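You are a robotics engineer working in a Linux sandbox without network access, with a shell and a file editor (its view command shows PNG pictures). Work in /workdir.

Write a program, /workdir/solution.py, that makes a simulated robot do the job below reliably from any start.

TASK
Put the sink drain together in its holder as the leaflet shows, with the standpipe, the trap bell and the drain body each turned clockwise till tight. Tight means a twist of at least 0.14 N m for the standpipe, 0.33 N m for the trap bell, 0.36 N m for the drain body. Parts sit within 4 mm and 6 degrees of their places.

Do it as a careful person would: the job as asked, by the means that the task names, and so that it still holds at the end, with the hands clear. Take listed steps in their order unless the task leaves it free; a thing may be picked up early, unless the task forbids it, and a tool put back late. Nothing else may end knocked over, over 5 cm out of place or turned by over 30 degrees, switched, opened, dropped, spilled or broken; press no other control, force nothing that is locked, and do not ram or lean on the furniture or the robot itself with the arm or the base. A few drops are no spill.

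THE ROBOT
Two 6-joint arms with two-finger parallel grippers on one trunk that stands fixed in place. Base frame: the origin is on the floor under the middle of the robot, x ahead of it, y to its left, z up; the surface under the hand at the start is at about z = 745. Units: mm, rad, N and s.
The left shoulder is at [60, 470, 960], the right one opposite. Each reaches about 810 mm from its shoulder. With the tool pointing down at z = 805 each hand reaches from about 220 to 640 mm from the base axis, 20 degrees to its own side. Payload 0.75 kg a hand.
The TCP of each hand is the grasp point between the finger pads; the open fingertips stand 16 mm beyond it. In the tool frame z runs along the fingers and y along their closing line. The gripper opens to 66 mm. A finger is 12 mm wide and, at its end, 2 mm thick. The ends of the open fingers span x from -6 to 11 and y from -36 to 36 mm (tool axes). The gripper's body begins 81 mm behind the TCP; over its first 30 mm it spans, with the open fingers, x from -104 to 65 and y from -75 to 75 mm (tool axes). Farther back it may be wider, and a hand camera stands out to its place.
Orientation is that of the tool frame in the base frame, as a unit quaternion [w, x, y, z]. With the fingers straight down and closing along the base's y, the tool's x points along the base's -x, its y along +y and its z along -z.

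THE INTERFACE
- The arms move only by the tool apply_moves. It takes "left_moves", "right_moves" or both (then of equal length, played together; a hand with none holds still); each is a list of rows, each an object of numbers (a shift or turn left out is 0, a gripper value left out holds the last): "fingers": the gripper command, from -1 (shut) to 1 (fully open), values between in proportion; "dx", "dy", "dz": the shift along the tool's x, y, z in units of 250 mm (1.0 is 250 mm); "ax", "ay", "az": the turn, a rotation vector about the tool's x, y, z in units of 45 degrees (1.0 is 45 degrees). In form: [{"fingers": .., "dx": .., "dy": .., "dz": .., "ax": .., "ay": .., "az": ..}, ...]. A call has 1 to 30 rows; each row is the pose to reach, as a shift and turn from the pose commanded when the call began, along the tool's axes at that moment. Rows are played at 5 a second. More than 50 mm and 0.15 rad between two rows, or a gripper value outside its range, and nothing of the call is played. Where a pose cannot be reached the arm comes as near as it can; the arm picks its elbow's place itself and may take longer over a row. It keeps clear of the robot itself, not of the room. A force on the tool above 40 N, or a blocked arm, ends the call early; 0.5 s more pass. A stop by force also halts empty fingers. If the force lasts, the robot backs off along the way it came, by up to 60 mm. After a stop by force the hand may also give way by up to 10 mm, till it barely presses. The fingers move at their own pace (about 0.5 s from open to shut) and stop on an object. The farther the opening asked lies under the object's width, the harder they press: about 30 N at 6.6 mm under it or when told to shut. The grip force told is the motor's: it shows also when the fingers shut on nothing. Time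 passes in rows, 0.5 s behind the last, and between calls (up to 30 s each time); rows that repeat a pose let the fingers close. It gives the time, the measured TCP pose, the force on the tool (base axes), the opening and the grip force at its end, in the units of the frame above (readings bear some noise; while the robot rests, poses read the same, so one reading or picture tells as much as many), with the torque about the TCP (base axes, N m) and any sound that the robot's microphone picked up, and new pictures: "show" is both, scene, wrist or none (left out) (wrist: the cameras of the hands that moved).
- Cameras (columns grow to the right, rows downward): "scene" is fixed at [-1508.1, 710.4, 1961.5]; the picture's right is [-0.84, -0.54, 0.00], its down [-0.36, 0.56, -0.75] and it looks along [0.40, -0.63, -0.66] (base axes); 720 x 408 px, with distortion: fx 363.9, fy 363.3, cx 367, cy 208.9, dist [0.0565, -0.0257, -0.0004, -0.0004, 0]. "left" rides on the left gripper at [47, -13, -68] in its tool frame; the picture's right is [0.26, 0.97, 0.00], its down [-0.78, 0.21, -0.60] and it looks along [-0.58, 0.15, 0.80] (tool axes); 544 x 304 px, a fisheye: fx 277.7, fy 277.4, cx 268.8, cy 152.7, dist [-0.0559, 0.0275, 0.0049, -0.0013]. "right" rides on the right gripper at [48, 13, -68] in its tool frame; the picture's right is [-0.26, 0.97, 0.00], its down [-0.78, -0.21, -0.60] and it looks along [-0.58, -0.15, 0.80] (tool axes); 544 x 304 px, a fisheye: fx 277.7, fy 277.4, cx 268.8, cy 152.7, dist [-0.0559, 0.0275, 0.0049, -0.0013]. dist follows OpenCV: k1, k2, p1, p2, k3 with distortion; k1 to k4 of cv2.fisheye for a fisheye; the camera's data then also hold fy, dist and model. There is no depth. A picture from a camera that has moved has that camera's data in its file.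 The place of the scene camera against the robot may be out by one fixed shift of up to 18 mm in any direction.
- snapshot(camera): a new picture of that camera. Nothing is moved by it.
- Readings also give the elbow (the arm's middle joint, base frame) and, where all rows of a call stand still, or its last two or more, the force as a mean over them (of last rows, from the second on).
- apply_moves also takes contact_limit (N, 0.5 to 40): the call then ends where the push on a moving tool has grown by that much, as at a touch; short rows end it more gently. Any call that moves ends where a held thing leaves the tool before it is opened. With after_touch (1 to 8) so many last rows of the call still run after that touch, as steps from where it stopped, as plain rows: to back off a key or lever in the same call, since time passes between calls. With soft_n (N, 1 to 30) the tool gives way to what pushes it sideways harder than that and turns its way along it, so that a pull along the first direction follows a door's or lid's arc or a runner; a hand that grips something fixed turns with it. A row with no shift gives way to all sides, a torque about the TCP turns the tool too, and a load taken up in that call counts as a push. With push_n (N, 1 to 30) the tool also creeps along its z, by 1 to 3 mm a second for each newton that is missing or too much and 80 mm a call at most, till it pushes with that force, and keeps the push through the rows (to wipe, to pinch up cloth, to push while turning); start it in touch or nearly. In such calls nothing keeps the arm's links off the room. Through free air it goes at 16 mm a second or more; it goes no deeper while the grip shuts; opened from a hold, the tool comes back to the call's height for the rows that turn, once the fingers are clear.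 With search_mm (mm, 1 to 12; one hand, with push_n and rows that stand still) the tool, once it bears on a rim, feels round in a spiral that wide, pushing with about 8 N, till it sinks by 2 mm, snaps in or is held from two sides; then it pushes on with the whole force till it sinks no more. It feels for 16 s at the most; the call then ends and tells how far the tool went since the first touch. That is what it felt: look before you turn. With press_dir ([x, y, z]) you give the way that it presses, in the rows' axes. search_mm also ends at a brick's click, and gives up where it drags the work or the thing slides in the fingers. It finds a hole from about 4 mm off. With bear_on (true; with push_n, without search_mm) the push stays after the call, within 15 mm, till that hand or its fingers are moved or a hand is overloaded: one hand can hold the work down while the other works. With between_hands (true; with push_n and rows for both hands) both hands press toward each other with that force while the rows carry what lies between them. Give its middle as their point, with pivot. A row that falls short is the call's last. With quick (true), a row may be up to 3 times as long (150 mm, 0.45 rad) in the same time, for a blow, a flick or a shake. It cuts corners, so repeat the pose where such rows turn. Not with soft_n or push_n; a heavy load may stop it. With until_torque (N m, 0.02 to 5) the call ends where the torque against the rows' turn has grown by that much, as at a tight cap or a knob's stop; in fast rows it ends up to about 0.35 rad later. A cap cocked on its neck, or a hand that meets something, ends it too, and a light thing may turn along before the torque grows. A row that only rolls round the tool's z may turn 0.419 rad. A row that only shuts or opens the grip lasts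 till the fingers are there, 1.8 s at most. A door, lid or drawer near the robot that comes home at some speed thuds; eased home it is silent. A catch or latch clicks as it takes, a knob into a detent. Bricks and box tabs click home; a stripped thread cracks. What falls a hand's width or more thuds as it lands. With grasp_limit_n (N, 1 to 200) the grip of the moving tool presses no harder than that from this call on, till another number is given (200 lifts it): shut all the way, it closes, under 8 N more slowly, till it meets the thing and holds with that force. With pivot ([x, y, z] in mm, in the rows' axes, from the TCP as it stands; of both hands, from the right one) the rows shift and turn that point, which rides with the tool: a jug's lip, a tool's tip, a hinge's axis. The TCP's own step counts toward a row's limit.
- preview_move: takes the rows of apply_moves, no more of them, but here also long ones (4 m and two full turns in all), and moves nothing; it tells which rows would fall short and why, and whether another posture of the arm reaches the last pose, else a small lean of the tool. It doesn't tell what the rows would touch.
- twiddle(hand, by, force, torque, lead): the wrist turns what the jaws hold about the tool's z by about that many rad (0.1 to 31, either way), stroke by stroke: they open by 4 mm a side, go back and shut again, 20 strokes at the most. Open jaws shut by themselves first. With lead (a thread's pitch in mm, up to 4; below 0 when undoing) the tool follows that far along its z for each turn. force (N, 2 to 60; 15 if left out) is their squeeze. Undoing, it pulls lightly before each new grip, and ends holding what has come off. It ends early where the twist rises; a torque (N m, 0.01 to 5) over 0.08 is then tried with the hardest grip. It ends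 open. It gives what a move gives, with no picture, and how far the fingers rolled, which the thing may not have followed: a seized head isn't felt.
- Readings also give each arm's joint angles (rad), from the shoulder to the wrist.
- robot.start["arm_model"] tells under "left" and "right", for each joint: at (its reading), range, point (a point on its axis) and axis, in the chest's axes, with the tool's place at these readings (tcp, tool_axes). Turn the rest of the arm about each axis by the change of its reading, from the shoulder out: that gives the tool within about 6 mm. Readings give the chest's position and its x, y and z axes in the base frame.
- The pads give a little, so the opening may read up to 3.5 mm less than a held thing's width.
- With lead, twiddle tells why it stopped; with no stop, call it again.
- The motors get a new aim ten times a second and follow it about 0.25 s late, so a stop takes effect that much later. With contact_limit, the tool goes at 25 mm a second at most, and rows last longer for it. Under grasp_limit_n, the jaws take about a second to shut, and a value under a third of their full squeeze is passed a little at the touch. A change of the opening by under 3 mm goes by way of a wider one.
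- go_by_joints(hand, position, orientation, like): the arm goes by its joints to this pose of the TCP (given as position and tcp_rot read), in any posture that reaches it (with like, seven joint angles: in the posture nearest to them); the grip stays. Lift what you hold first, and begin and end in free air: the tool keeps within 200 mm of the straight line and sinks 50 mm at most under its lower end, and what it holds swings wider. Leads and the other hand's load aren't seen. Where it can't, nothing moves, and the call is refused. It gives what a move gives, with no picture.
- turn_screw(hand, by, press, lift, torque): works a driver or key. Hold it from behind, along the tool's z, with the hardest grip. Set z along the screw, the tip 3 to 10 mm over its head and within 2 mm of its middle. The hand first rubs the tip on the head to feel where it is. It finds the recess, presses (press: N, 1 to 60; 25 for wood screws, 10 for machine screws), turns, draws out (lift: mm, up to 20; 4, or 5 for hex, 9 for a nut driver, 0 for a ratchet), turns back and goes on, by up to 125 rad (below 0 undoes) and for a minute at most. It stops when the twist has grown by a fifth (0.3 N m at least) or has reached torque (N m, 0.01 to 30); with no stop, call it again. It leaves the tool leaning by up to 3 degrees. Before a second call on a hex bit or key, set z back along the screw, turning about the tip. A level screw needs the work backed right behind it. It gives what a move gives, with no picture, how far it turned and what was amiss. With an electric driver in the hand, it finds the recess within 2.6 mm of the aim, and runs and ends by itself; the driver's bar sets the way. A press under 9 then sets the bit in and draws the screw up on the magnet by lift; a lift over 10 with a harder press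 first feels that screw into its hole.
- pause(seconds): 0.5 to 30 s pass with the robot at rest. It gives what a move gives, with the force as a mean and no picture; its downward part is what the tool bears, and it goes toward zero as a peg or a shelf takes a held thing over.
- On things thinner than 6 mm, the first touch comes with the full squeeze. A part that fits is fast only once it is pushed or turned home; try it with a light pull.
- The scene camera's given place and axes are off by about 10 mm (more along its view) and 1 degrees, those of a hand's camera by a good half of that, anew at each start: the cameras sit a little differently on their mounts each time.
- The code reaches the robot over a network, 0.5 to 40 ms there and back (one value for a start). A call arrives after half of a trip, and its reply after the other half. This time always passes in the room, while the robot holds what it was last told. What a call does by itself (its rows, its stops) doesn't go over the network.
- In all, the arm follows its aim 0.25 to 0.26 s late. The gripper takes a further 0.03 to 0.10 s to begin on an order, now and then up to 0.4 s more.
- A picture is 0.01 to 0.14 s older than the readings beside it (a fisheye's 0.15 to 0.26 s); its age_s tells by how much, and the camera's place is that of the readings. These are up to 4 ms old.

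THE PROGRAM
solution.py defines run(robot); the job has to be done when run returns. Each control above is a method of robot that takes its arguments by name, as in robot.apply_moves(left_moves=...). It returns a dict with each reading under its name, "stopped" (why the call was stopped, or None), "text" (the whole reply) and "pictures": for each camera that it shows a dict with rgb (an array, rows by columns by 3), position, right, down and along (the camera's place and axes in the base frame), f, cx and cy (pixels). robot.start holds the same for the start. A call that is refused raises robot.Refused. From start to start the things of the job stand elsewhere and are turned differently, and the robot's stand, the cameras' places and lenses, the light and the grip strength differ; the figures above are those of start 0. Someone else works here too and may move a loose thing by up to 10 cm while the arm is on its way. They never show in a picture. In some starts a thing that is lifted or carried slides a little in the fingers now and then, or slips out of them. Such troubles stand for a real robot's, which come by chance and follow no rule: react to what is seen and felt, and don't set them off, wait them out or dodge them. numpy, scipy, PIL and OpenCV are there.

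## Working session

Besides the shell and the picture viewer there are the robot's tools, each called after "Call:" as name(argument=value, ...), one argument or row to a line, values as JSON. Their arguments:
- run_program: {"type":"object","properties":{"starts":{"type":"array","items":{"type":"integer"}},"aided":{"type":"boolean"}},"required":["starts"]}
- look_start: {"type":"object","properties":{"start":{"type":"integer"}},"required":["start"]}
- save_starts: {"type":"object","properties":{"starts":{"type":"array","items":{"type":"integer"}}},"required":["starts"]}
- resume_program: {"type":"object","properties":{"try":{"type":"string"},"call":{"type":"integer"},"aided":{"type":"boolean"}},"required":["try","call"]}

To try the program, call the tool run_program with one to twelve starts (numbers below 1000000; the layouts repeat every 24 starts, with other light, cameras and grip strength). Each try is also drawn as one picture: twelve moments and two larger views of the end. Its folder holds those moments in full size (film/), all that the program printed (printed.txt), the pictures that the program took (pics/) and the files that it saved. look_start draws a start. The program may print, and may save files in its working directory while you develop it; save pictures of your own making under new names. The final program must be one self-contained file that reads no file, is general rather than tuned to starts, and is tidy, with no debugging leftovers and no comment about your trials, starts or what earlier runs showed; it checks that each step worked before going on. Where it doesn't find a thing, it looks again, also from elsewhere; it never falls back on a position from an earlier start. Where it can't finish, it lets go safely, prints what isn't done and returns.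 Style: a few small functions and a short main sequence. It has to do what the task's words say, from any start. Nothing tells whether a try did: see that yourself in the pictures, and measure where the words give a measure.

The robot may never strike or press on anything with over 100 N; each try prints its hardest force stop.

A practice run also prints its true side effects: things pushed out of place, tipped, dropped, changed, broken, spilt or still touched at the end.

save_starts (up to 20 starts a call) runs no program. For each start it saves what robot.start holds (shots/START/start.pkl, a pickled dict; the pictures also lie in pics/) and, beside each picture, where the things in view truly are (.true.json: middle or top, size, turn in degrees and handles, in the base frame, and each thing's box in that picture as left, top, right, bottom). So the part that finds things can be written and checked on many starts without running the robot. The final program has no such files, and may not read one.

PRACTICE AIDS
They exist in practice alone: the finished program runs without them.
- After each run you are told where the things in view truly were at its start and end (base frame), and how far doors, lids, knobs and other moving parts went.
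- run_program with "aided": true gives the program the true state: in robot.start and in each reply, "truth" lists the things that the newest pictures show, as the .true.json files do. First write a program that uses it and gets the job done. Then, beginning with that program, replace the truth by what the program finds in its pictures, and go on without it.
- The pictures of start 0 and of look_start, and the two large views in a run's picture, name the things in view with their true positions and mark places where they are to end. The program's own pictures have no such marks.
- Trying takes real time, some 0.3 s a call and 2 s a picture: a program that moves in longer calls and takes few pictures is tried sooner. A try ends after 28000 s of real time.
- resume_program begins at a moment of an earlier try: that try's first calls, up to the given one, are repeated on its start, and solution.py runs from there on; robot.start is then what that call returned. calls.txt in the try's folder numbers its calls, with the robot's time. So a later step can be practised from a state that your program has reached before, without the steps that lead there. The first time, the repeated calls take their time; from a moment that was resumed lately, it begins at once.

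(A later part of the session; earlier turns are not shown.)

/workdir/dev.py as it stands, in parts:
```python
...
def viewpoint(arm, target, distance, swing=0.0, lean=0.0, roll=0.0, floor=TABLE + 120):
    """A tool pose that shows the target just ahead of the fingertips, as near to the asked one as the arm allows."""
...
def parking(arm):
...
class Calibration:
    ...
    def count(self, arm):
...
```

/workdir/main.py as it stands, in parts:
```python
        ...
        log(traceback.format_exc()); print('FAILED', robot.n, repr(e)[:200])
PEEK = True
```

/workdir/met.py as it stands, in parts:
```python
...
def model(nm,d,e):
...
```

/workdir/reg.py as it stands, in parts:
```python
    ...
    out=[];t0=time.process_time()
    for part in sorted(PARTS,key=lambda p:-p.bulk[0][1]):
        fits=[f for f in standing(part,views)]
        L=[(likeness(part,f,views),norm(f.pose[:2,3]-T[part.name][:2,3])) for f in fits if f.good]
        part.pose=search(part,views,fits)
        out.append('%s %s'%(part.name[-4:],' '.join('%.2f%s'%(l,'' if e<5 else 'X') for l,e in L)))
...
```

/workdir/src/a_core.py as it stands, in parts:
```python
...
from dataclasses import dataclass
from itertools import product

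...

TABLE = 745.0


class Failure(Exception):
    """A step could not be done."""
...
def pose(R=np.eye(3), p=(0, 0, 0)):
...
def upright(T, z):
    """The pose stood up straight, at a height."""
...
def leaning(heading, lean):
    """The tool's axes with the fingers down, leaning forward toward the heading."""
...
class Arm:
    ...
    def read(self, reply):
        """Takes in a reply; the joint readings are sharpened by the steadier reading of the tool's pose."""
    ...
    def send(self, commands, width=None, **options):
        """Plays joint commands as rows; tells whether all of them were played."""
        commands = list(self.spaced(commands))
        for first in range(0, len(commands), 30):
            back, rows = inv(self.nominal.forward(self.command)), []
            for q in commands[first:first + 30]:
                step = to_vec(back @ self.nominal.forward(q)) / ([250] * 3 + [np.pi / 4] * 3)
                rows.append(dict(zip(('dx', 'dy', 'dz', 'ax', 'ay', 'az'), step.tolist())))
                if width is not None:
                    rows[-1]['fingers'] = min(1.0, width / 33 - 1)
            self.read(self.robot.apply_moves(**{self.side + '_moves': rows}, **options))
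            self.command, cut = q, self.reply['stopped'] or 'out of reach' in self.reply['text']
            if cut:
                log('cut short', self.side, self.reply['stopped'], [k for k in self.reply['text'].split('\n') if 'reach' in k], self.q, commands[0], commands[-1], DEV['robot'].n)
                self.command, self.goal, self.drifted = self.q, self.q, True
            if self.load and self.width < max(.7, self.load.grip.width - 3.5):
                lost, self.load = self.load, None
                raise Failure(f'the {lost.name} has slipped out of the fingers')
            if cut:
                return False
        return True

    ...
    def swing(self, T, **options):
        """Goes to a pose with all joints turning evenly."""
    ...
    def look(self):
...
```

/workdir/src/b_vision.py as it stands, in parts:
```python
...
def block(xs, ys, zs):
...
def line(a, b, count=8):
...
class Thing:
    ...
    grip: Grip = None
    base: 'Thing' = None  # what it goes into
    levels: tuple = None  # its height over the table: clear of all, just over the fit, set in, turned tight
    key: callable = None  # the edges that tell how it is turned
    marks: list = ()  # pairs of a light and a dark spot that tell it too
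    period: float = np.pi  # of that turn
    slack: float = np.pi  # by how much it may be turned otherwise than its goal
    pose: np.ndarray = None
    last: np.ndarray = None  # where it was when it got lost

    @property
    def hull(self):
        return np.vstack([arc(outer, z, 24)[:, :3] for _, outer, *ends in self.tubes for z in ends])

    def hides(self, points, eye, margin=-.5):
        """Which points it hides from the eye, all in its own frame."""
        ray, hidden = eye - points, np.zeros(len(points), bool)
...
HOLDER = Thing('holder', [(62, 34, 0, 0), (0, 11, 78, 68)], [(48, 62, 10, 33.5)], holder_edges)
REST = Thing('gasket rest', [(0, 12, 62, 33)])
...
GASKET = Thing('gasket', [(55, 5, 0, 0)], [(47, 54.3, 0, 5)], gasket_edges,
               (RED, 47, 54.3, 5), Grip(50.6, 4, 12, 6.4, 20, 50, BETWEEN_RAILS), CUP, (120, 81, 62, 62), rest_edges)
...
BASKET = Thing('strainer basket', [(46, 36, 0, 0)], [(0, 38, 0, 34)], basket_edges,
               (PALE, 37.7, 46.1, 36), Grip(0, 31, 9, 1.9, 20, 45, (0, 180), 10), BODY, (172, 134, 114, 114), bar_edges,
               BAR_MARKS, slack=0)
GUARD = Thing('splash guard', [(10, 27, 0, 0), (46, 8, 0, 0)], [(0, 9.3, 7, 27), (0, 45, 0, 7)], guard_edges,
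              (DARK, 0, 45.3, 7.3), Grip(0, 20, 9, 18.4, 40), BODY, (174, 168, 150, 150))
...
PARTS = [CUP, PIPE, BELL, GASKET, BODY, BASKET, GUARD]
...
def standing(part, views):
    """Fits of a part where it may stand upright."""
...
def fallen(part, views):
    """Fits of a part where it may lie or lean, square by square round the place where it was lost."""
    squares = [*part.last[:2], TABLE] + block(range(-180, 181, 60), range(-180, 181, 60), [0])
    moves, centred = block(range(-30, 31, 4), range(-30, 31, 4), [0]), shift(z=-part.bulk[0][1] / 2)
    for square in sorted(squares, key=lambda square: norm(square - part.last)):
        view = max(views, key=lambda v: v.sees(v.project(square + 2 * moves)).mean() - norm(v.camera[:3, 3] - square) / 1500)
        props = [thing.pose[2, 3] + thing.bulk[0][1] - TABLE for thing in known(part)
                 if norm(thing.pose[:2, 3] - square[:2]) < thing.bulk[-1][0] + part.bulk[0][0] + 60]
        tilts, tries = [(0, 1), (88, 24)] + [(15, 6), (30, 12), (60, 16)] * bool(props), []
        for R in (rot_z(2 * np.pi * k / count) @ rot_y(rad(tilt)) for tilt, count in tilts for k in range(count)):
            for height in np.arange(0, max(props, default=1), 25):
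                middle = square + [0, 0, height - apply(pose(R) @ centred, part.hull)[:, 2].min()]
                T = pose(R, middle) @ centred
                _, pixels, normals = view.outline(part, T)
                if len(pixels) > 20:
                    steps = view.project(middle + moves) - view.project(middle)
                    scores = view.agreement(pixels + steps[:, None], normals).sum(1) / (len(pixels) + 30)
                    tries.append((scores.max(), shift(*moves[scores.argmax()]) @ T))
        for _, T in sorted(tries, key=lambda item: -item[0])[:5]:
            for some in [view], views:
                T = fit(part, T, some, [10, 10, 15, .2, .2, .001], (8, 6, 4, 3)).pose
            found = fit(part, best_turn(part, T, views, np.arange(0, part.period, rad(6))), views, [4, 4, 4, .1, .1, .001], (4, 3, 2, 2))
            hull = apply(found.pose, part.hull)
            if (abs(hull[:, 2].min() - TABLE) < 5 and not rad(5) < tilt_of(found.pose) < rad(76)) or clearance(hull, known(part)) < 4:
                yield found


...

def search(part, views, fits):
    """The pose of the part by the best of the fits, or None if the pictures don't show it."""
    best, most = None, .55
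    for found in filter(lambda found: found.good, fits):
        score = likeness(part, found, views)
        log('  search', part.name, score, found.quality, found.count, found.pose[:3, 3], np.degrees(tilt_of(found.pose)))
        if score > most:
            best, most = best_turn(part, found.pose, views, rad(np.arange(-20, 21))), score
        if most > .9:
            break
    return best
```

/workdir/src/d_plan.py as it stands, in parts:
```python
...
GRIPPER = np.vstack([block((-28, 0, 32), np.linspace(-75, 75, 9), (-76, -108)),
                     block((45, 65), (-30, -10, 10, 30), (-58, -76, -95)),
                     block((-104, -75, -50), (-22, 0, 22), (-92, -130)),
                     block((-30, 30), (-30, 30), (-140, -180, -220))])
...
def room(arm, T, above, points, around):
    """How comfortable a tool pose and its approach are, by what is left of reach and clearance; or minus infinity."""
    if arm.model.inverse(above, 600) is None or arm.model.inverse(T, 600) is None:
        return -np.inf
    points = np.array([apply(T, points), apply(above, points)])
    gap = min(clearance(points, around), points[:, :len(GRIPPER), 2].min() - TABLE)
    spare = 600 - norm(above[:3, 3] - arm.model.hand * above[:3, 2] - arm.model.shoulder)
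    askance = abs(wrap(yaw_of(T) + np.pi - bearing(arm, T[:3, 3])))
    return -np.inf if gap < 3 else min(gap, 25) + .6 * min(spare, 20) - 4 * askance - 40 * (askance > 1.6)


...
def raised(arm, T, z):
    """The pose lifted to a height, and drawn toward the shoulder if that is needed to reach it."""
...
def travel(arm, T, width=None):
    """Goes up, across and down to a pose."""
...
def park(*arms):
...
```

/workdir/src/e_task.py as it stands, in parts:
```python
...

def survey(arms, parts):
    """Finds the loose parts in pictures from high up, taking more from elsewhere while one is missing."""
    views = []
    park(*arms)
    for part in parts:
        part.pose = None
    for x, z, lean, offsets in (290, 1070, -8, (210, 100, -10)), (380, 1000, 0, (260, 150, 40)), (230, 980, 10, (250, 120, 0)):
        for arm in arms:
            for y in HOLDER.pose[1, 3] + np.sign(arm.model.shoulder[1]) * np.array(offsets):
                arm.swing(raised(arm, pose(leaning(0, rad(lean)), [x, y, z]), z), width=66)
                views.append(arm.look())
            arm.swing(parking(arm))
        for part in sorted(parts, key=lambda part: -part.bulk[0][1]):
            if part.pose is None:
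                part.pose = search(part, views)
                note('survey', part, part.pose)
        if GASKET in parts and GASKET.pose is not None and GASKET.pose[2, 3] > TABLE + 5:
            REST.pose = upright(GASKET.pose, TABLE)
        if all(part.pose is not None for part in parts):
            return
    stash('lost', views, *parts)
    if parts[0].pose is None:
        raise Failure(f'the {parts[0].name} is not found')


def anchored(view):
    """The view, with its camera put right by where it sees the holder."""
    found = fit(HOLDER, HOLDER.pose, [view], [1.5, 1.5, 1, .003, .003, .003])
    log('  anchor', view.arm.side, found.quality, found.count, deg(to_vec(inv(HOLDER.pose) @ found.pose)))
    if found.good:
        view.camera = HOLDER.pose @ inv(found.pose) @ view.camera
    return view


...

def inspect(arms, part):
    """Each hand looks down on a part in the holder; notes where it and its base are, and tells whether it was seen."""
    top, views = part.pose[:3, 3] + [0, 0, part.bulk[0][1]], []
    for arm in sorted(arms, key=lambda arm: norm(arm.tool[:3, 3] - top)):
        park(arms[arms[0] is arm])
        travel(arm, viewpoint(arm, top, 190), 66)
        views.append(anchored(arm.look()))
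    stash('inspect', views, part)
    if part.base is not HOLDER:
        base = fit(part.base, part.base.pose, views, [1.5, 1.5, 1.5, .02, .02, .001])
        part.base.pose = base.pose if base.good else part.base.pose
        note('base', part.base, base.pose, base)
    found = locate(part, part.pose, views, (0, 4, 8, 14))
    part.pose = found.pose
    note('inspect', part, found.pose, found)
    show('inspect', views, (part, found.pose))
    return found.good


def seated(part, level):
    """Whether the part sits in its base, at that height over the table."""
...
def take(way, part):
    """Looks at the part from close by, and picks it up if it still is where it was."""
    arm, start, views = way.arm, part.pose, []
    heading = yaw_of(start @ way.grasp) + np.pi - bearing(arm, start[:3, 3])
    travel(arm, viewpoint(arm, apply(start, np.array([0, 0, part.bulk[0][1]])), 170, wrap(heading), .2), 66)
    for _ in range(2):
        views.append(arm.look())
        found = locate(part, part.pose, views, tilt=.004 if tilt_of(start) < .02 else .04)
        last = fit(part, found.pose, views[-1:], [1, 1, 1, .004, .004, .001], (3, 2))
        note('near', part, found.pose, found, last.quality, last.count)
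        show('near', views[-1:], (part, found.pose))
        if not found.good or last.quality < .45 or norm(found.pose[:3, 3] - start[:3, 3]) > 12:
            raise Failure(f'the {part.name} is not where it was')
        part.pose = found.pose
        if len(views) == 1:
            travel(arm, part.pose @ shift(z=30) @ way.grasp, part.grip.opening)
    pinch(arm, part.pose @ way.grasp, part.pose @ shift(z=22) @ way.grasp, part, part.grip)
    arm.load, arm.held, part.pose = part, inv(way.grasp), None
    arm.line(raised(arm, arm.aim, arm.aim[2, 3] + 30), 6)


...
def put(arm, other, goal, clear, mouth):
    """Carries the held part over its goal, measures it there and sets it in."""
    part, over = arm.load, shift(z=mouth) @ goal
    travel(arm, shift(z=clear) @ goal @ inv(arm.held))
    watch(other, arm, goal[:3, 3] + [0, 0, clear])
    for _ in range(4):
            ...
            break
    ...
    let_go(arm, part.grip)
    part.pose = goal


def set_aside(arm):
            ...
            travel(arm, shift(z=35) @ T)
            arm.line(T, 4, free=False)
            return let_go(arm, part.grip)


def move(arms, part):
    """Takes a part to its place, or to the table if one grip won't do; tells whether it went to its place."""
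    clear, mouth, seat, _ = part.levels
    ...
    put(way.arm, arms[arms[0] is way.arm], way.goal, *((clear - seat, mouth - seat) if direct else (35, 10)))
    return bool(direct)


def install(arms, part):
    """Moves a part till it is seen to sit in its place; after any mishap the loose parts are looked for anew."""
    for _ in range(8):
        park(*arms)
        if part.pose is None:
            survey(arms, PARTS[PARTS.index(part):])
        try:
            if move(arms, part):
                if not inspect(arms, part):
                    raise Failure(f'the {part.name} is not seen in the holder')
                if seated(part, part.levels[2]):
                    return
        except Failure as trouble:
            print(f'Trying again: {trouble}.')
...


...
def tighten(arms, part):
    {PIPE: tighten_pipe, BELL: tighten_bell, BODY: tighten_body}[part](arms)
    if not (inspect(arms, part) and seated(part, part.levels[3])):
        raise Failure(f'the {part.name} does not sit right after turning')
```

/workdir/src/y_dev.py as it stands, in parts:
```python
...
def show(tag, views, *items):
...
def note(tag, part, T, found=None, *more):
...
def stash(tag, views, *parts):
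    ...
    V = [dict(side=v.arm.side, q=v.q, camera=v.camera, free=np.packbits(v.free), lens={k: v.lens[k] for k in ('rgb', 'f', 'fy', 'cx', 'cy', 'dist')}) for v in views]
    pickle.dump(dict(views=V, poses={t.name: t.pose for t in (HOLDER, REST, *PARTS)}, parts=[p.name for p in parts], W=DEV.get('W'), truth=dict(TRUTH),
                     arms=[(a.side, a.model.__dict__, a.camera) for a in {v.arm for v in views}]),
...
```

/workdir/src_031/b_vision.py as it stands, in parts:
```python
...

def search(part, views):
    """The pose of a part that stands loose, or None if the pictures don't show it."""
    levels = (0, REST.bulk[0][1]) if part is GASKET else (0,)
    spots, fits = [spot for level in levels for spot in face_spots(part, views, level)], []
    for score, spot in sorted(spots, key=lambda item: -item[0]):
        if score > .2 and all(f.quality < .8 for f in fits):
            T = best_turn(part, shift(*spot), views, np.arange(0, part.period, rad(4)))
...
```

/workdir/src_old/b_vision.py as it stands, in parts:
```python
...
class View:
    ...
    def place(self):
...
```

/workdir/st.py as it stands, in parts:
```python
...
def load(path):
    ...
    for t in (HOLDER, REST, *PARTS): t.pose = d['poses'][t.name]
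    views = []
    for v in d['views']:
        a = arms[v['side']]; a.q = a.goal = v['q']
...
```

```bash
cd /workdir; cat > sub.py <<'E'
def sub(path, old, new, count=1):
    s = open(path).read()
    assert s.count(old) >= 1, (path, old[:60])
    assert count != 1 or s.count(old) == 1, ('many', path, old[:60])
    open(path, 'w').write(s.replace(old, new))
E
python3 - <<'E'
from sub import sub
sub('src/a_core.py', "from itertools import product", "from itertools import chain, product")
sub('src/a_core.py', """                lost, self.load = self.load, None
""", """                lost, self.load = self.load, None
                lost.last = upright(self.tool @ self.held, TABLE)[:3, 3]
""")
sub('src/b_vision.py', "last: np.ndarray = None  # where it was when it got lost", "last: np.ndarray = None  # the spot of the table over which it was last handled")
sub('src/b_vision.py', "    squares = [*part.last[:2], TABLE] + block(range(-180, 181, 60), range(-180, 181, 60), [0])", "    squares = part.last + block(range(-180, 181, 60), range(-180, 181, 60), [0])")
sub('src/b_vision.py', "for _, T in sorted(tries, key=lambda item: -item[0])[:5]:", "for _, T in sorted(tries, key=lambda item: -item[0])[:4]:")
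sub('src/b_vision.py', '''def search(part, views, fits):
    """The pose of the part by the best of the fits, or None if the pictures don't show it."""
    best, most = None, .55
    for found in filter(lambda found: found.good, fits):
''', '''def search(part, views):
    """The pose of a loose part, or None if the pictures don't show it."""
    best, most = None, .55
    fits = chain(standing(part, views), fallen(part, views) if part.last is not None else ())
    for found in filter(lambda found: found.good, fits):
''')
sub('src/b_vision.py', "if most > .9:", "if most > .8:")
sub('src/d_plan.py', "points[:, :len(GRIPPER), 2].min() - TABLE)", "points[:, :len(GRIPPER), 2].min() - TABLE, points[..., 0].min() - TRUNK)")
sub('src/a_core.py', "TABLE = 745.0\n", "TABLE = 745.0  # its height\nTRUNK = 130.0  # how far ahead the hands keep of the robot's middle\n")
s = open('src/e_task.py').read()
a = s.index('def survey('); b = s.index('def anchored(')
s = s[:a] + '''def survey(arms, parts):
    """Finds the loose parts in pictures from high up, taking more from elsewhere while one is missing."""
    views = []
    for arm in arms if parts[0].last is not None else ():
        park(*arms)
        with suppress(Failure):
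            travel(arm, viewpoint(arm, parts[0].last, 290), 66)
            views.append(arm.look())
    park(*arms)
    for part in parts:
        part.pose = None
    for x, z, lean, offsets in (290, 1070, -8, (210, 100, -10)), (380, 1000, 0, (260, 150, 40)), (230, 980, 10, (250, 120, 0)):
        for arm in arms:
            for y in HOLDER.pose[1, 3] + np.sign(arm.model.shoulder[1]) * np.array(offsets):
                arm.swing(raised(arm, pose(leaning(0, rad(lean)), [x, y, z]), z), width=66)
                views.append(arm.look())
            arm.swing(parking(arm))
        if parts[0].last is not None: stash('again', views, *parts)  # DEVONLY
        for part in sorted(parts, key=lambda part: (part.last is not None, -np.prod(part.bulk[0][:2]))):
            if part.pose is None:
                part.pose = search(part, views)
                note('survey', part, part.pose)
        if GASKET in parts and GASKET.pose is not None and GASKET.last is None:
            REST.pose = upright(GASKET.pose, TABLE)
        if all(part.pose is not None for part in parts):
            return
    stash('lost', views, *parts)
    if parts[0].pose is None:
        raise Failure(f'the {parts[0].name} is not found')


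''' + s[b:]
open('src/e_task.py', 'w').write(s)
sub('src/e_task.py', """        if GASKET in parts and GASKET.pose is not None and GASKET.last is None:""",
"""        if GASKET in parts and GASKET.pose is not None and abs(GASKET.pose[2, 3] - TABLE - REST.bulk[0][1]) < 3:""")
sub('src/e_task.py', '''    """Each hand looks down on a part in the holder; notes where it and its base are, and tells whether it was seen."""''',
'''    """Each hand looks down on a part in the holder, and notes where it and its base are."""''')
sub('src/e_task.py', '''    show('inspect', views, (part, found.pose))
    return found.good
''', '''    show('inspect', views, (part, found.pose))
    if not found.good and part not in (BASKET, GUARD):  # DEVONLY
        raise Failure(f'the {part.name} is not seen in the holder')
''')
sub('src/e_task.py', '''    arm, start, views = way.arm, part.pose, []
''', '''    arm, start, views = way.arm, part.pose, []
    part.last = upright(start, TABLE)[:3, 3]
''')
sub('src/e_task.py', '''    part.pose = goal
''', '''    part.pose, part.last = goal, upright(goal, TABLE)[:3, 3]
''')
sub('src/e_task.py', '''            arm.line(T, 4, free=False)
''', '''            arm.line(T, 4, free=False)
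            part.last = spot
''')
sub('src/e_task.py', '''    """Takes a part to its place, or to the table if one grip won't do; tells whether it went to its place."""''',
'''    """Takes a part to its place, or to a spot on the table if one grip won't do."""''')
sub('src/e_task.py', '''    return bool(direct)
''', '')
sub('src/e_task.py', '''    for _ in range(8):
        park(*arms)
        if part.pose is None:
            survey(arms, PARTS[PARTS.index(part):])
        try:
            if move(arms, part):
                if not inspect(arms, part):
                    raise Failure(f'the {part.name} is not seen in the holder')
                if seated(part, part.levels[2]):
                    return
        except''', '''    for _ in range(9):
        if part.pose is None:
            survey(arms, PARTS[PARTS.index(part):])
        try:
            if norm(part.pose[:2, 3] - part.base.pose[:2, 3]) < 10:
                inspect(arms, part)
                if seated(part, part.levels[2]):
                    return
            park(*arms)
            move(arms, part)
        except''')
sub('src/e_task.py', '''    if not (inspect(arms, part) and seated(part, part.levels[3])):''', '''    inspect(arms, part)
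    if not seated(part, part.levels[3]):''')
sub('src/y_dev.py', "pickle.dump(dict(views=V, poses=", "pickle.dump(dict(views=V, last={t.name: t.last for t in PARTS}, poses=")
sub('st.py', "    views = []\n", "    for t in PARTS: t.last = d.get('last', {}).get(t.name)\n    views = []\n")
sub('reg.py', "key=lambda p:-p.bulk[0][1]", "key=lambda p:-np.prod(p.bulk[0][:2])")
sub('reg.py', "search(part,views,fits)", "search(part,views)")
sub('main.py', "PEEK = True", "PEEK = False")
E
./mk.sh main.py; (python3 reg.py 0 1 2 3 4 5 > /tmp/r1.txt &  python3 reg.py 6 7 8 9 10 11 > /tmp/r2.txt; wait); cat /tmp/r1.txt /tmp/r2.txt
```

```text
0 10s body 0.91 |  cup 0.74 | bell 0.92 | sket 0.97 | pipe 0.84 | sket 0.89 | uard 0.99
1 10s body 0.82 |  cup 0.90 | bell 0.70 | sket 0.87X | pipe 0.64 | sket 0.69 | uard 0.83
2 13s body 0.81 |  cup 0.77 | bell 0.99 | sket 0.89 | pipe 0.83 0.35X | sket 0.83 0.58X | uard 1.04 0.38X
3 11s body 0.81 |  cup 0.77 | bell 0.89 | sket 0.95 | pipe 0.77 | sket 0.88 | uard 1.01
4 11s body 0.78 |  cup 0.81 | bell 0.86 | sket 0.89 | pipe 0.80 | sket 0.92 | uard 0.88
5 10s body 0.79 |  cup 0.84 | bell 0.93 | sket 0.95 | pipe 0.61 | sket 0.83 | uard 0.94
6 10s body 0.81 |  cup 0.84 | bell 0.89 | sket 1.00 | pipe 1.03 | sket 0.93 | uard 0.96
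7 9s body 0.74 |  cup 0.87 | bell 0.91 | sket 1.00 | pipe 0.93 | sket 0.96 | uard 1.01 0.23X
8 13s body 0.83 |  cup 0.67 | bell 0.71 | sket 0.84 | pipe 0.79 | sket 0.84 | uard 0.88
9 11s body 0.79 |  cup 0.82 | bell 0.88 | sket 0.83 | pipe 0.75 | sket 0.84 | uard 0.91
10 10s body 0.89 |  cup 0.72 | bell 0.82 | sket 0.90 | pipe 0.94 | sket 0.87 | uard 0.94 0.22X
11 10s body 0.76 |  cup 0.86 | bell 0.92 | sket 0.88 | pipe 0.89 | sket 0.93 | uard 1.05
```

Call:
run_program(
  starts=[48,49,50,51,52,53,54,55,56,57,58,59],
  aided=true,
)

```text
start 48: the program ran to its end; ended at 1368 s after 525 calls; force stops 0; side effects: none; picture: runs/035_start48/film.png
truly, at the start (base frame, mm): trap cup middle [439.0, 241.0, 778.0], turned -63.0 degrees; gasket middle [332.0, -247.0, 759.0], turned -71.0 degrees; strainer basket middle [485.0, -254.0, 763.0], turned -119.0 degrees; splash guard middle [289.0, -50.0, 758.0], turned 99.0 degrees; standpipe middle [438.0, -141.0, 767.0], turned 175.0 degrees; trap bell middle [295.0, 65.0, 774.0], turned -94.0 degrees; drain body middle [647.0, -311.0, 792.0], turned -16.0 degrees; gasket rest middle [332.0, -247.0, 751.0], turned -71.0 degrees; dark post middle [525.0, -555.0, 824.0], turned -90.0 degrees; valve plate middle [361.0, -515.0, 750.0], turned -90.0 degrees; pale post middle [585.0, -555.0, 827.0], turned -90.0 degrees; leaflet middle [716.0, 66.0, 878.0], turned -85.0 degrees; dark post middle [525.0, -615.0, 824.0], turned -90.0 degrees; pale post middle [585.0, -615.0, 827.0], turned -90.0 degrees
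truly, at the end (base frame, mm): trap cup middle [441.0, -24.0, 790.0], turned -91.0 degrees; gasket middle [440.0, -10.0, 809.0], turned -31.0 degrees; splash guard middle [442.0, -11.0, 908.0], turned 108.0 degrees; drain body middle [441.0, -10.0, 859.0], turned -161.0 degrees; valve plate middle [361.0, -515.0, 750.0], turned -90.0 degrees; dark post middle [525.0, -555.0, 824.0], turned -90.0 degrees; gasket rest middle [331.0, -247.0, 751.0], turned -70.0 degrees; dark post middle [525.0, -615.0, 824.0], turned -90.0 degrees; pale post middle [585.0, -555.0, 827.0], turned -90.0 degrees; wide ring plate middle [349.0, -665.0, 750.0], turned 90.0 degrees; pale post middle [585.0, -615.0, 827.0], turned -90.0 degrees; post holder middle [555.0, -615.0, 762.0], turned -90.0 degrees; pale post middle [585.0, -675.0, 827.0], turned -90.0 degrees
Trying again: the standpipe is not where it was.
done 525 cpu 37

start 49: the program ran to its end; ended at 1421 s after 540 calls; force stops 0; side effects: none; picture: runs/035_start49/film.png
truly, at the start (base frame, mm): trap cup middle [590.0, 181.0, 778.0], turned -82.0 degrees; gasket middle [394.0, -253.0, 759.0], turned -80.0 degrees; strainer basket middle [643.0, -405.0, 763.0], turned -104.0 degrees; splash guard middle [409.0, 118.0, 758.0], turned -13.0 degrees; standpipe middle [399.0, -100.0, 767.0], turned 61.0 degrees; trap bell middle [397.0, 243.0, 774.0], turned 7.0 degrees; drain body middle [605.0, -235.0, 792.0], turned 113.0 degrees; gasket rest middle [394.0, -253.0, 751.0], turned -80.0 degrees; valve plate middle [461.0, -565.0, 750.0], turned -90.0 degrees; dark post middle [625.0, -605.0, 824.0], turned -90.0 degrees
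truly, at the end (base frame, mm): trap cup middle [540.0, -73.0, 790.0], turned -91.0 degrees; gasket middle [541.0, -60.0, 809.0], turned -51.0 degrees; splash guard middle [541.0, -59.0, 908.0], turned -34.0 degrees; drain body middle [540.0, -59.0, 859.0], turned -55.0 degrees; gasket rest middle [393.0, -251.0, 751.0], turned -80.0 degrees; valve plate middle [461.0, -565.0, 750.0], turned -90.0 degrees; dark post middle [625.0, -605.0, 824.0], turned -90.0 degrees; wide ring plate middle [449.0, -715.0, 750.0], turned 90.0 degrees
Trying again: the left arm cannot reach [398. 243. 844.].
done 540 cpu 39

start 50: the program ran to its end; ended at 1999 s after 778 calls; force stops 1, the hardest at 40 N; side effects: none; picture: runs/035_start50/film.png
truly, at the start (base frame, mm): trap cup middle [519.0, 272.0, 778.0], turned -66.0 degrees; gasket middle [409.0, -159.0, 759.0], turned -99.0 degrees; strainer basket middle [417.0, -316.0, 763.0], turned -74.0 degrees; splash guard middle [326.0, 3.0, 758.0], turned 63.0 degrees; standpipe middle [400.0, 369.0, 767.0], turned -64.0 degrees; trap bell middle [369.0, 171.0, 774.0], turned -59.0 degrees; drain body middle [572.0, -94.0, 792.0], turned 98.0 degrees; gasket rest middle [409.0, -159.0, 751.0], turned -99.0 degrees
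truly, at the end (base frame, mm): trap cup middle [490.0, 25.0, 790.0], turned -91.0 degrees; gasket middle [490.0, 41.0, 809.0], turned -108.0 degrees; strainer basket middle [491.0, 40.0, 877.0], turned -90.0 degrees; splash guard middle [491.0, 38.0, 908.0], turned 81.0 degrees; drain body middle [490.0, 39.0, 859.0], turned -59.0 degrees; valve plate middle [411.0, -465.0, 750.0], turned -90.0 degrees; dark post middle [575.0, -505.0, 824.0], turned -90.0 degrees; wide ring plate middle [399.0, -615.0, 750.0], turned 90.0 degrees; dark post middle [575.0, -565.0, 824.0], turned -90.0 degrees; pale post middle [635.0, -505.0, 827.0], turned -90.0 degrees; dark post middle [575.0, -625.0, 824.0], turned -90.0 degrees; gasket rest middle [408.0, -160.0, 751.0], turned -99.0 degrees; pale post middle [635.0, -565.0, 827.0], turned -90.0 degrees; post holder middle [605.0, -565.0, 762.0], turned -90.0 degrees; pale post middle [635.0, -625.0, 827.0], turned -90.0 degrees; drip valve middle [335.0, -770.0, 777.0], turned -90.0 degrees
Trying again: the trap cup is not seen in the holder.
Trying again: the trap cup is not seen in the holder.
done 778 cpu 59

start 51: the program ran to its end; ended at 1653 s after 616 calls; force stops 0; side effects: none; picture: runs/035_start51/film.png
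truly, at the start (base frame, mm): trap cup middle [570.0, 255.0, 778.0], turned -75.0 degrees; gasket middle [394.0, -208.0, 759.0], turned -94.0 degrees; strainer basket middle [604.0, -333.0, 763.0], turned -101.0 degrees; splash guard middle [388.0, -22.0, 758.0], turned 79.0 degrees; standpipe middle [483.0, 121.0, 767.0], turned 162.0 degrees; trap bell middle [419.0, 284.0, 774.0], turned -28.0 degrees; drain body middle [613.0, -187.0, 792.0], turned 104.0 degrees; gasket rest middle [394.0, -208.0, 751.0], turned -94.0 degrees; valve plate middle [461.0, -515.0, 750.0], turned -90.0 degrees
truly, at the end (base frame, mm): trap cup middle [541.0, -24.0, 790.0], turned -90.0 degrees; gasket middle [540.0, -9.0, 809.0], turned -70.0 degrees; splash guard middle [541.0, -9.0, 908.0], turned 80.0 degrees; drain body middle [541.0, -10.0, 859.0], turned -52.0 degrees; valve plate middle [461.0, -515.0, 750.0], turned -90.0 degrees; gasket rest middle [393.0, -211.0, 751.0], turned -94.0 degrees; dark post middle [625.0, -555.0, 824.0], turned -90.0 degrees; wide ring plate middle [449.0, -665.0, 750.0], turned 90.0 degrees; dark post middle [625.0, -615.0, 824.0], turned -90.0 degrees; pale post middle [685.0, -555.0, 827.0], turned -90.0 degrees
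Trying again: the trap cup has slipped out of the fingers.
done 616 cpu 285

start 52: the program ran to its end; ended at 1390 s after 534 calls; force stops 0; side effects: none; picture: runs/035_start52/film.png
truly, at the start (base frame, mm): trap cup middle [518.0, 217.0, 778.0], turned -104.0 degrees; gasket middle [323.0, -247.0, 759.0], turned -105.0 degrees; strainer basket middle [513.0, -331.0, 763.0], turned -71.0 degrees; splash guard middle [301.0, 54.0, 758.0], turned -63.0 degrees; standpipe middle [401.0, 127.0, 767.0], turned -179.0 degrees; trap bell middle [302.0, 177.0, 774.0], turned -146.0 degrees; drain body middle [545.0, -182.0, 792.0], turned -78.0 degrees; gasket rest middle [323.0, -247.0, 751.0], turned -105.0 degrees; valve plate middle [361.0, -515.0, 750.0], turned -90.0 degrees; leaflet middle [756.0, -87.0, 878.0], turned -88.0 degrees; dark post middle [525.0, -555.0, 824.0], turned -90.0 degrees
truly, at the end (base frame, mm): trap cup middle [440.0, -24.0, 790.0], turned -91.0 degrees; gasket middle [440.0, -11.0, 809.0], turned -120.0 degrees; splash guard middle [442.0, -10.0, 908.0], turned -68.0 degrees; drain body middle [441.0, -10.0, 859.0], turned 112.0 degrees; valve plate middle [361.0, -515.0, 750.0], turned -90.0 degrees; dark post middle [525.0, -555.0, 824.0], turned -90.0 degrees; gasket rest middle [322.0, -247.0, 751.0], turned -105.0 degrees; dark post middle [525.0, -615.0, 824.0], turned -90.0 degrees; pale post middle [585.0, -555.0, 827.0], turned -90.0 degrees; wide ring plate middle [349.0, -665.0, 750.0], turned 90.0 degrees; pale post middle [585.0, -615.0, 827.0], turned -90.0 degrees; dark post middle [525.0, -675.0, 824.0], turned -90.0 degrees; post holder middle [555.0, -615.0, 762.0], turned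 -90.0 degrees; pale post middle [585.0, -675.0, 827.0], turned -90.0 degrees
Trying again: the splash guard is not where it was.
done 534 cpu 29

start 53: the program ran to its end; ended at 1557 s after 591 calls; force stops 0; side effects: none; picture: runs/035_start53/film.png
truly, at the start (base frame, mm): trap cup middle [553.0, 282.0, 778.0], turned -85.0 degrees; gasket middle [415.0, -81.0, 759.0], turned -78.0 degrees; strainer basket middle [537.0, -231.0, 763.0], turned -108.0 degrees; splash guard middle [413.0, 346.0, 758.0], turned -98.0 degrees; standpipe middle [553.0, 400.0, 767.0], turned 152.0 degrees; trap bell middle [394.0, 125.0, 774.0], turned -78.0 degrees; drain body middle [590.0, -73.0, 792.0], turned -149.0 degrees; drip valve middle [385.0, -720.0, 777.0], turned -90.0 degrees; valve holder middle [385.0, -720.0, 763.0], turned -90.0 degrees; wide ring plate middle [449.0, -565.0, 750.0], turned 90.0 degrees; tower base middle [545.0, -750.0, 762.0], turned -90.0 degrees; dark post middle [625.0, -575.0, 824.0], turned -90.0 degrees; dark post middle [625.0, -515.0, 824.0], turned -90.0 degrees; valve plate middle [461.0, -415.0, 750.0], turned -90.0 degrees; grounds glass middle [520.0, -910.0, 780.0], turned -90.0 degrees; pale post middle [685.0, -575.0, 827.0], turned -90.0 degrees
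truly, at the end (base frame, mm): trap cup middle [540.0, 75.0, 790.0], turned -90.0 degrees; gasket middle [541.0, 90.0, 809.0], turned -52.0 degrees; splash guard middle [540.0, 88.0, 908.0], turned -147.0 degrees; drain body middle [540.0, 89.0, 859.0], turned 62.0 degrees; valve plate middle [461.0, -415.0, 750.0], turned -90.0 degrees; wide ring plate middle [449.0, -565.0, 750.0], turned 90.0 degrees; dark post middle [625.0, -455.0, 824.0], turned -90.0 degrees; dark post middle [625.0, -515.0, 824.0], turned -90.0 degrees; drip valve middle [385.0, -720.0, 777.0], turned -90.0 degrees; valve holder middle [385.0, -720.0, 763.0], turned -90.0 degrees; dark post middle [625.0, -575.0, 824.0], turned -90.0 degrees; pale post middle [685.0, -455.0, 827.0], turned -90.0 degrees; pale post middle [685.0, -515.0, 827.0], turned -90.0 degrees
done 591 cpu 47

start 54: the program ran to its end; ended at 1251 s after 477 calls; force stops 0; side effects: none; picture: runs/035_start54/film.png
truly, at the start (base frame, mm): trap cup middle [528.0, 133.0, 778.0], turned -100.0 degrees; gasket middle [333.0, -300.0, 759.0], turned -94.0 degrees; strainer basket middle [334.0, -437.0, 763.0], turned -85.0 degrees; splash guard middle [304.0, -167.0, 758.0], turned -85.0 degrees; standpipe middle [333.0, 10.0, 767.0], turned -173.0 degrees; trap bell middle [559.0, -28.0, 774.0], turned -136.0 degrees; drain body middle [545.0, -252.0, 792.0], turned 69.0 degrees; gasket rest middle [333.0, -300.0, 751.0], turned -94.0 degrees; dark post middle [525.0, -655.0, 824.0], turned -90.0 degrees; valve plate middle [361.0, -615.0, 750.0], turned -90.0 degrees; pale post middle [585.0, -655.0, 827.0], turned -90.0 degrees; dark post middle [525.0, -715.0, 824.0], turned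 -90.0 degrees
truly, at the end (base frame, mm): trap cup middle [440.0, -124.0, 790.0], turned -91.0 degrees; gasket middle [440.0, -110.0, 809.0], turned -30.0 degrees; splash guard middle [441.0, -109.0, 908.0], turned -127.0 degrees; drain body middle [441.0, -110.0, 859.0], turned -102.0 degrees; gasket rest middle [333.0, -299.0, 751.0], turned -94.0 degrees; valve plate middle [361.0, -615.0, 750.0], turned -90.0 degrees; dark post middle [525.0, -655.0, 824.0], turned -90.0 degrees; pale post middle [585.0, -655.0, 827.0], turned -90.0 degrees; dark post middle [525.0, -715.0, 824.0], turned -90.0 degrees; pale post middle [585.0, -715.0, 827.0], turned -90.0 degrees; wide ring plate middle [349.0, -765.0, 750.0], turned 90.0 degrees
done 477 cpu 28

start 55: the program ran to its end; ended at 1512 s after 593 calls; force stops 0; side effects: none; picture: runs/035_start55/film.png
truly, at the start (base frame, mm): trap cup middle [471.0, 160.0, 778.0], turned -89.0 degrees; gasket middle [343.0, -131.0, 759.0], turned -92.0 degrees; strainer basket middle [374.0, -350.0, 763.0], turned -68.0 degrees; splash guard middle [328.0, 33.0, 758.0], turned 101.0 degrees; standpipe middle [337.0, 169.0, 767.0], turned -111.0 degrees; trap bell middle [514.0, 294.0, 774.0], turned 80.0 degrees; drain body middle [551.0, -152.0, 792.0], turned -113.0 degrees; gasket rest middle [343.0, -131.0, 751.0], turned -92.0 degrees
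truly, at the end (base frame, mm): trap cup middle [490.0, -24.0, 790.0], turned -91.0 degrees; gasket middle [491.0, -10.0, 809.0], turned -64.0 degrees; splash guard middle [491.0, -11.0, 908.0], turned 112.0 degrees; drain body middle [491.0, -10.0, 859.0], turned 73.0 degrees; valve plate middle [411.0, -515.0, 750.0], turned -90.0 degrees; dark post middle [575.0, -555.0, 824.0], turned -90.0 degrees; wide ring plate middle [399.0, -665.0, 750.0], turned 90.0 degrees; dark post middle [575.0, -615.0, 824.0], turned -90.0 degrees; pale post middle [635.0, -555.0, 827.0], turned -90.0 degrees; gasket rest middle [341.0, -130.0, 751.0], turned -92.0 degrees; pale post middle [635.0, -615.0, 827.0], turned -90.0 degrees; post holder middle [605.0, -615.0, 762.0], turned -90.0 degrees
done 593 cpu 29

start 56: the program ran to its end; ended at 1599 s after 598 calls; force stops 0; side effects: none; picture: runs/035_start56/film.png
truly, at the start (base frame, mm): trap cup middle [475.0, 140.0, 778.0], turned -91.0 degrees; gasket middle [376.0, -189.0, 759.0], turned -122.0 degrees; strainer basket middle [487.0, -404.0, 763.0], turned -60.0 degrees; splash guard middle [346.0, -9.0, 758.0], turned -93.0 degrees; standpipe middle [312.0, 214.0, 767.0], turned -110.0 degrees; trap bell middle [597.0, 60.0, 774.0], turned -45.0 degrees; drain body middle [560.0, -213.0, 792.0], turned -76.0 degrees; gasket rest middle [376.0, -189.0, 751.0], turned -122.0 degrees
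truly, at the end (base frame, mm): trap cup middle [491.0, -73.0, 790.0], turned -90.0 degrees; gasket middle [489.0, -60.0, 809.0], turned -97.0 degrees; splash guard middle [492.0, -59.0, 908.0], turned -103.0 degrees; drain body middle [490.0, -59.0, 859.0], turned 114.0 degrees; valve plate middle [411.0, -565.0, 750.0], turned -90.0 degrees; gasket rest middle [376.0, -190.0, 751.0], turned -122.0 degrees; dark post middle [575.0, -605.0, 824.0], turned -90.0 degrees; dark post middle [575.0, -665.0, 824.0], turned -90.0 degrees; wide ring plate middle [399.0, -715.0, 750.0], turned 90.0 degrees; pale post middle [635.0, -605.0, 827.0], turned -90.0 degrees
Trying again: the trap cup is not seen in the holder.
done 598 cpu 307

start 57: the program ran to its end; ended at 1455 s after 569 calls; force stops 0; side effects: none; picture: runs/035_start57/film.png
truly, at the start (base frame, mm): trap cup middle [563.0, 269.0, 778.0], turned -89.0 degrees; gasket middle [389.0, -171.0, 759.0], turned -96.0 degrees; strainer basket middle [552.0, -258.0, 763.0], turned -72.0 degrees; splash guard middle [342.0, 94.0, 758.0], turned 84.0 degrees; standpipe middle [441.0, 240.0, 767.0], turned 24.0 degrees; trap bell middle [333.0, 296.0, 774.0], turned -36.0 degrees; drain body middle [581.0, -87.0, 792.0], turned 86.0 degrees; gasket rest middle [389.0, -171.0, 751.0], turned -96.0 degrees
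truly, at the end (base frame, mm): trap cup middle [490.0, 27.0, 790.0], turned -90.0 degrees; gasket middle [491.0, 40.0, 809.0], turned -98.0 degrees; splash guard middle [492.0, 41.0, 908.0], turned 84.0 degrees; drain body middle [491.0, 41.0, 859.0], turned -67.0 degrees; valve plate middle [411.0, -465.0, 750.0], turned -90.0 degrees; dark post middle [575.0, -505.0, 824.0], turned -90.0 degrees; wide ring plate middle [399.0, -615.0, 750.0], turned 90.0 degrees; dark post middle [575.0, -565.0, 824.0], turned -90.0 degrees; gasket rest middle [388.0, -171.0, 751.0], turned -96.0 degrees; pale post middle [635.0, -505.0, 827.0], turned -90.0 degrees; dark post middle [575.0, -625.0, 824.0], turned -90.0 degrees; pale post middle [635.0, -565.0, 827.0], turned -90.0 degrees; post holder middle [605.0, -565.0, 762.0], turned -90.0 degrees; drip valve middle [335.0, -770.0, 777.0], turned -90.0 degrees; pale post middle [635.0, -625.0, 827.0], turned -90.0 degrees; valve holder middle [335.0, -770.0, 763.0], turned -90.0 degrees
Trying again: the left arm cannot reach [334. 296. 788.].
done 569 cpu 32

start 58: the program ran to its end; ended at 1311 s after 506 calls; force stops 0; side effects: none; picture: runs/035_start58/film.png
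truly, at the start (base frame, mm): trap cup middle [571.0, 239.0, 778.0], turned -91.0 degrees; gasket middle [393.0, -220.0, 759.0], turned -90.0 degrees; strainer basket middle [416.0, -357.0, 763.0], turned -96.0 degrees; splash guard middle [335.0, 35.0, 758.0], turned 167.0 degrees; standpipe middle [345.0, -120.0, 767.0], turned -144.0 degrees; trap bell middle [401.0, 250.0, 774.0], turned -3.0 degrees; drain body middle [540.0, -177.0, 792.0], turned 21.0 degrees; gasket rest middle [393.0, -220.0, 751.0], turned -90.0 degrees; valve plate middle [411.0, -515.0, 750.0], turned -90.0 degrees; dark post middle [575.0, -555.0, 824.0], turned -90.0 degrees; pale post middle [635.0, -555.0, 827.0], turned -90.0 degrees
truly, at the end (base frame, mm): trap cup middle [491.0, -24.0, 790.0], turned -90.0 degrees; gasket middle [491.0, -8.0, 809.0], turned -118.0 degrees; splash guard middle [491.0, -9.0, 908.0], turned 157.0 degrees; drain body middle [491.0, -10.0, 859.0], turned -152.0 degrees; valve plate middle [411.0, -515.0, 750.0], turned -90.0 degrees; gasket rest middle [393.0, -222.0, 751.0], turned -91.0 degrees; dark post middle [575.0, -555.0, 824.0], turned -90.0 degrees; wide ring plate middle [399.0, -665.0, 750.0], turned 90.0 degrees; dark post middle [575.0, -615.0, 824.0], turned -90.0 degrees; pale post middle [635.0, -555.0, 827.0], turned -90.0 degrees; dark post middle [575.0, -675.0, 824.0], turned -90.0 degrees; pale post middle [635.0, -615.0, 827.0], turned -90.0 degrees; post holder middle [605.0, -615.0, 762.0], turned -90.0 degrees
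done 506 cpu 26

start 59: the program ran to its end; ended at 1353 s after 522 calls; force stops 0; side effects: none; picture: runs/035_start59/film.png
truly, at the start (base frame, mm): trap cup middle [531.0, 212.0, 778.0], turned -90.0 degrees; gasket middle [380.0, -147.0, 759.0], turned -89.0 degrees; strainer basket middle [457.0, -298.0, 763.0], turned -85.0 degrees; splash guard middle [343.0, 45.0, 758.0], turned -24.0 degrees; standpipe middle [355.0, 230.0, 767.0], turned 100.0 degrees; trap bell middle [386.0, 346.0, 774.0], turned 149.0 degrees; drain body middle [515.0, -153.0, 792.0], turned -180.0 degrees; gasket rest middle [380.0, -147.0, 751.0], turned -89.0 degrees; valve plate middle [411.0, -465.0, 750.0], turned -90.0 degrees
truly, at the end (base frame, mm): trap cup middle [490.0, 26.0, 790.0], turned -92.0 degrees; gasket middle [491.0, 41.0, 809.0], turned -94.0 degrees; splash guard middle [491.0, 39.0, 908.0], turned -4.0 degrees; drain body middle [491.0, 40.0, 859.0], turned 36.0 degrees; valve plate middle [411.0, -465.0, 750.0], turned -90.0 degrees; dark post middle [575.0, -505.0, 824.0], turned -90.0 degrees; wide ring plate middle [399.0, -615.0, 750.0], turned 90.0 degrees; dark post middle [575.0, -565.0, 824.0], turned -90.0 degrees; pale post middle [635.0, -505.0, 827.0], turned -90.0 degrees; dark post middle [575.0, -625.0, 824.0], turned -90.0 degrees; gasket rest middle [379.0, -147.0, 751.0], turned -89.0 degrees; pale post middle [635.0, -565.0, 827.0], turned -90.0 degrees; post holder middle [605.0, -565.0, 762.0], turned -90.0 degrees; drip valve middle [335.0, -770.0, 777.0], turned -90.0 degrees; pale post middle [635.0, -625.0, 827.0], turned -90.0 degrees; valve holder middle [335.0, -770.0, 763.0], turned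 -90.0 degrees
done 522 cpu 26
```

```bash
cd /workdir; cp -r src src_035; for s in 48 49 50 51 52 53 54 55 56 57 58 59; do echo "== $s"; grep -E "seated\?" runs/035_start$s/log.txt | awk '{$1="";print}' | sed 's/strainer //; s/splash //; s/drain //; s/trap //; s/stand//; s/False//' | tr '\n' ';'; echo; done
```

```text
== 48
 cup [ 0.56 -0.36 -0.24] 0.99 ; pipe [-0.2 0.97 0.66] 0.43 ; pipe [-0.17 1.02 0.53] 0.59 ; bell [ 0. -0.07 -0.37] 1.46 ; bell [ 1.09 -0.22 0.84] 1.59 ; gasket [-0.47 0.35 -0.01] 0.16 ; body [-0.69 -0.03 0.33] 0.02 ; body [-0.22 1.26 0.38] 0.22 ; basket [ 0.09 0.08 -0.8 ] 1.93 ; guard [ 1.2 0.79 -0.03] 0.90 ;
== 49
 cup [ 0.44 -1.54 -0.13] 0.97 ; pipe [-0.03 0.97 0.73] 0.56 ; pipe [-0.05 0.99 0.6 ] 0.64 ; bell [ 0.68 -0.08 0.55] 1.33 ; bell [ 1.28 -0.67 0.39] 1.81 ; gasket [1.18 1.73 0.44] 0.60 ; body [-0.38 0.48 0.62] 0.37 ; body [-0.32 -0.55 0.72] 0.33 ; basket [-0.32 0.26 -0.3 ] 2.60 ; guard [-0.4 1.52 0.23] 1.02 ;
== 50
 cup [-3.3 -2.48 13.79] 18.31 True; cup [ 2.79 0.49 10.33] 13.61 True; cup [ 0.89 -0.92 -0.23] 0.95 ; pipe [-0.17 0.64 1.03] 0.50 ; pipe [0.14 1.06 0.74] 0.59 ; bell [ 0.08 -0.26 -0.05] 1.27 ; bell [ 0.02 -0.31 0.69] 1.49 ; gasket [-0.76 1.08 -0.06] 0.04 ; body [-0.54 -0.2 0.49] 0.18 ; body [0.18 0.49 0.18] 0.16 ; basket [-0.38 0.61 0.57] 0.91 ; guard [1.34 0.84 0.01] 0.97 ;
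== 51
 cup [ 0.72 -0.3 -0.32] 0.82 ; pipe [-0.08 0.65 0.34] 0.58 ; pipe [0.18 0.85 0.29] 0.46 ; bell [ 0.75 -0.18 -0.16] 1.59 ; bell [ 0.75 -0.42 0.32] 1.53 ; gasket [ 0.45 -0.73 0.13] 0.31 ; body [-0.26 0.96 -0.11] 0.18 ; body [ 0.85 1.85 -0.09] 0.16 ; basket [-0.47 0.27 -0.55] 0.82 ; guard [-1.11 1.19 -1.43] 0.72 ;
== 52
 cup [ 0.86 -0.33 -0.44] 0.80 ; pipe [-0.2 0.49 0.58] 0.44 ; pipe [-0.14 0.74 0.62] 0.49 ; bell [-0.18 -0.66 -0.21] 1.48 ; bell [ 0.31 -0.18 0.02] 1.46 ; gasket [0.15 1.47 0.07] 1.02 ; body [-0.01 0.87 0.23] 0.13 ; body [1.03 1.61 0.41] 0.27 ; basket [-0.14 0.53 0.16] 0.20 ; guard [ 0.08 1.5 -0.19] 0.67 ;
== 53
 cup [ 1.15 -0.64 -0.27] 0.89 ; pipe [-0.08 0.89 0.66] 0.36 ; pipe [0.15 1.01 0.47] 0.44 ; bell [ 1.52 1. -0.53] 1.74 ; bell [-0.93 -0.41 0.29] 1.49 ; gasket [-0.03 1.13 -0.01] 0.46 ; body [ 0.14 0.73 -0. ] 0.19 ; body [ 1.16 1.81 -0.1 ] 0.14 ; basket [1.21 0.9 0.03] 0.19 ; guard [-0.93 0.92 5.08] 3.11 ;
== 54
 cup [-0.03 0.18 -0.31] 0.77 ; pipe [0.18 0.43 0.62] 0.44 ; pipe [0.18 0.54 0.33] 0.33 ; bell [ 0.53 -0.4 0.1 ] 1.47 ; bell [ 0.88 -0.32 0.13] 1.59 ; gasket [-0.42 -0.35 -0.01] 0.32 ; body [-0.36 -1.35 0.4 ] 0.13 ; body [ 0.62 -0.21 0.38] 0.08 ; basket [-0.76 0.52 0.25] 0.16 ; guard [1.15 2.13 0.35] 4.27 ;
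== 55
 cup [-0.16 -1.12 -0.42] 0.78 ; pipe [-0.08 0.77 0.43] 0.36 ; pipe [-0.03 0.78 0.38] 0.62 ; bell [-0.34 -0.27 -0.41] 1.69 ; bell [ 0.36 0.1 -0.44] 1.78 ; gasket [-0.12 1.72 -0.05] 0.37 ; body [-0.39 0.39 0.58] 0.30 ; body [ 0.74 -0.14 0.53] 0.16 ; basket [-1.33 -0.47 0.44] 0.23 ; guard [ 1.35 0.5 -0.89] 0.54 ;
== 56
 cup [-2.81 -2.25 11.71] 16.12 True; cup [ 0.49 -1.07 -0.48] 0.79 ; pipe [-0.15 0.77 0.29] 0.11 ; pipe [-0.12 0.77 0.47] 0.36 ; bell [ 0.08 -0.2 -0.28] 1.77 ; bell [ 0.71 -0.2 0.21] 2.03 ; gasket [ 0.24 0.21 -0.27] 0.31 ; body [-0.88 0.15 0.17] 0.19 ; body [-1.27 -0.1 0.07] 0.19 ; basket [-0.87 0.81 -0.24] 1.45 ; guard [-0.36 2.13 -0.96] 0.57 ;
== 57
 cup [ 1.12 -0.81 -0.38] 0.91 ; pipe [0.06 0.89 0.72] 0.48 ; pipe [0.11 0.87 0.64] 0.55 ; bell [ 0.44 0.35 -0.4 ] 1.40 ; bell [ 0.39 0.21 -0.63] 1.87 ; gasket [ 0.96 1.7 -0.18] 0.09 ; body [0.09 0.7 0.13] 0.16 ; body [-0.2 0.21 0.02] 0.11 ; basket [-1.06 0.87 0.19] 0.26 ; guard [-0.03 1.99 -0.45] 1.05 ;
== 58
 cup [-0.25 -1.2 -0.06] 0.77 ; pipe [0.14 0.61 1.07] 0.50 ; pipe [0.13 0.89 0.9 ] 0.62 ; bell [-0.07 -0.04 -0.54] 1.56 ; bell [-0.03 0.05 0.09] 1.54 ; gasket [-1.03 0.87 0.2 ] 0.18 ; body [0.19 0.3 0.67] 0.12 ; body [ 0.32 -0.65 0.53] 0.03 ; basket [-1.52 -0.65 0.63] 0.49 ; guard [-0.76 0.64 -0.08] 0.72 ;
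== 59
 cup [ 0.46 -0.35 -0.41] 0.99 ; pipe [-0.22 0.57 0.49] 0.57 ; pipe [0.25 0.98 0.46] 0.66 ; bell [ 0.55 0.14 -0.71] 1.47 ; bell [ 0.62 0.09 -0.17] 1.56 ; gasket [ 0.02 1.07 -0.32] 0.44 ; body [0.28 0.05 0.46] 0.07 ; body [0.19 0.93 0.3 ] 0.01 ; basket [-0.83 -0.96 -0.4 ] 0.36 ; guard [ 0.3 0.94 -0.58] 0.51 ;
```

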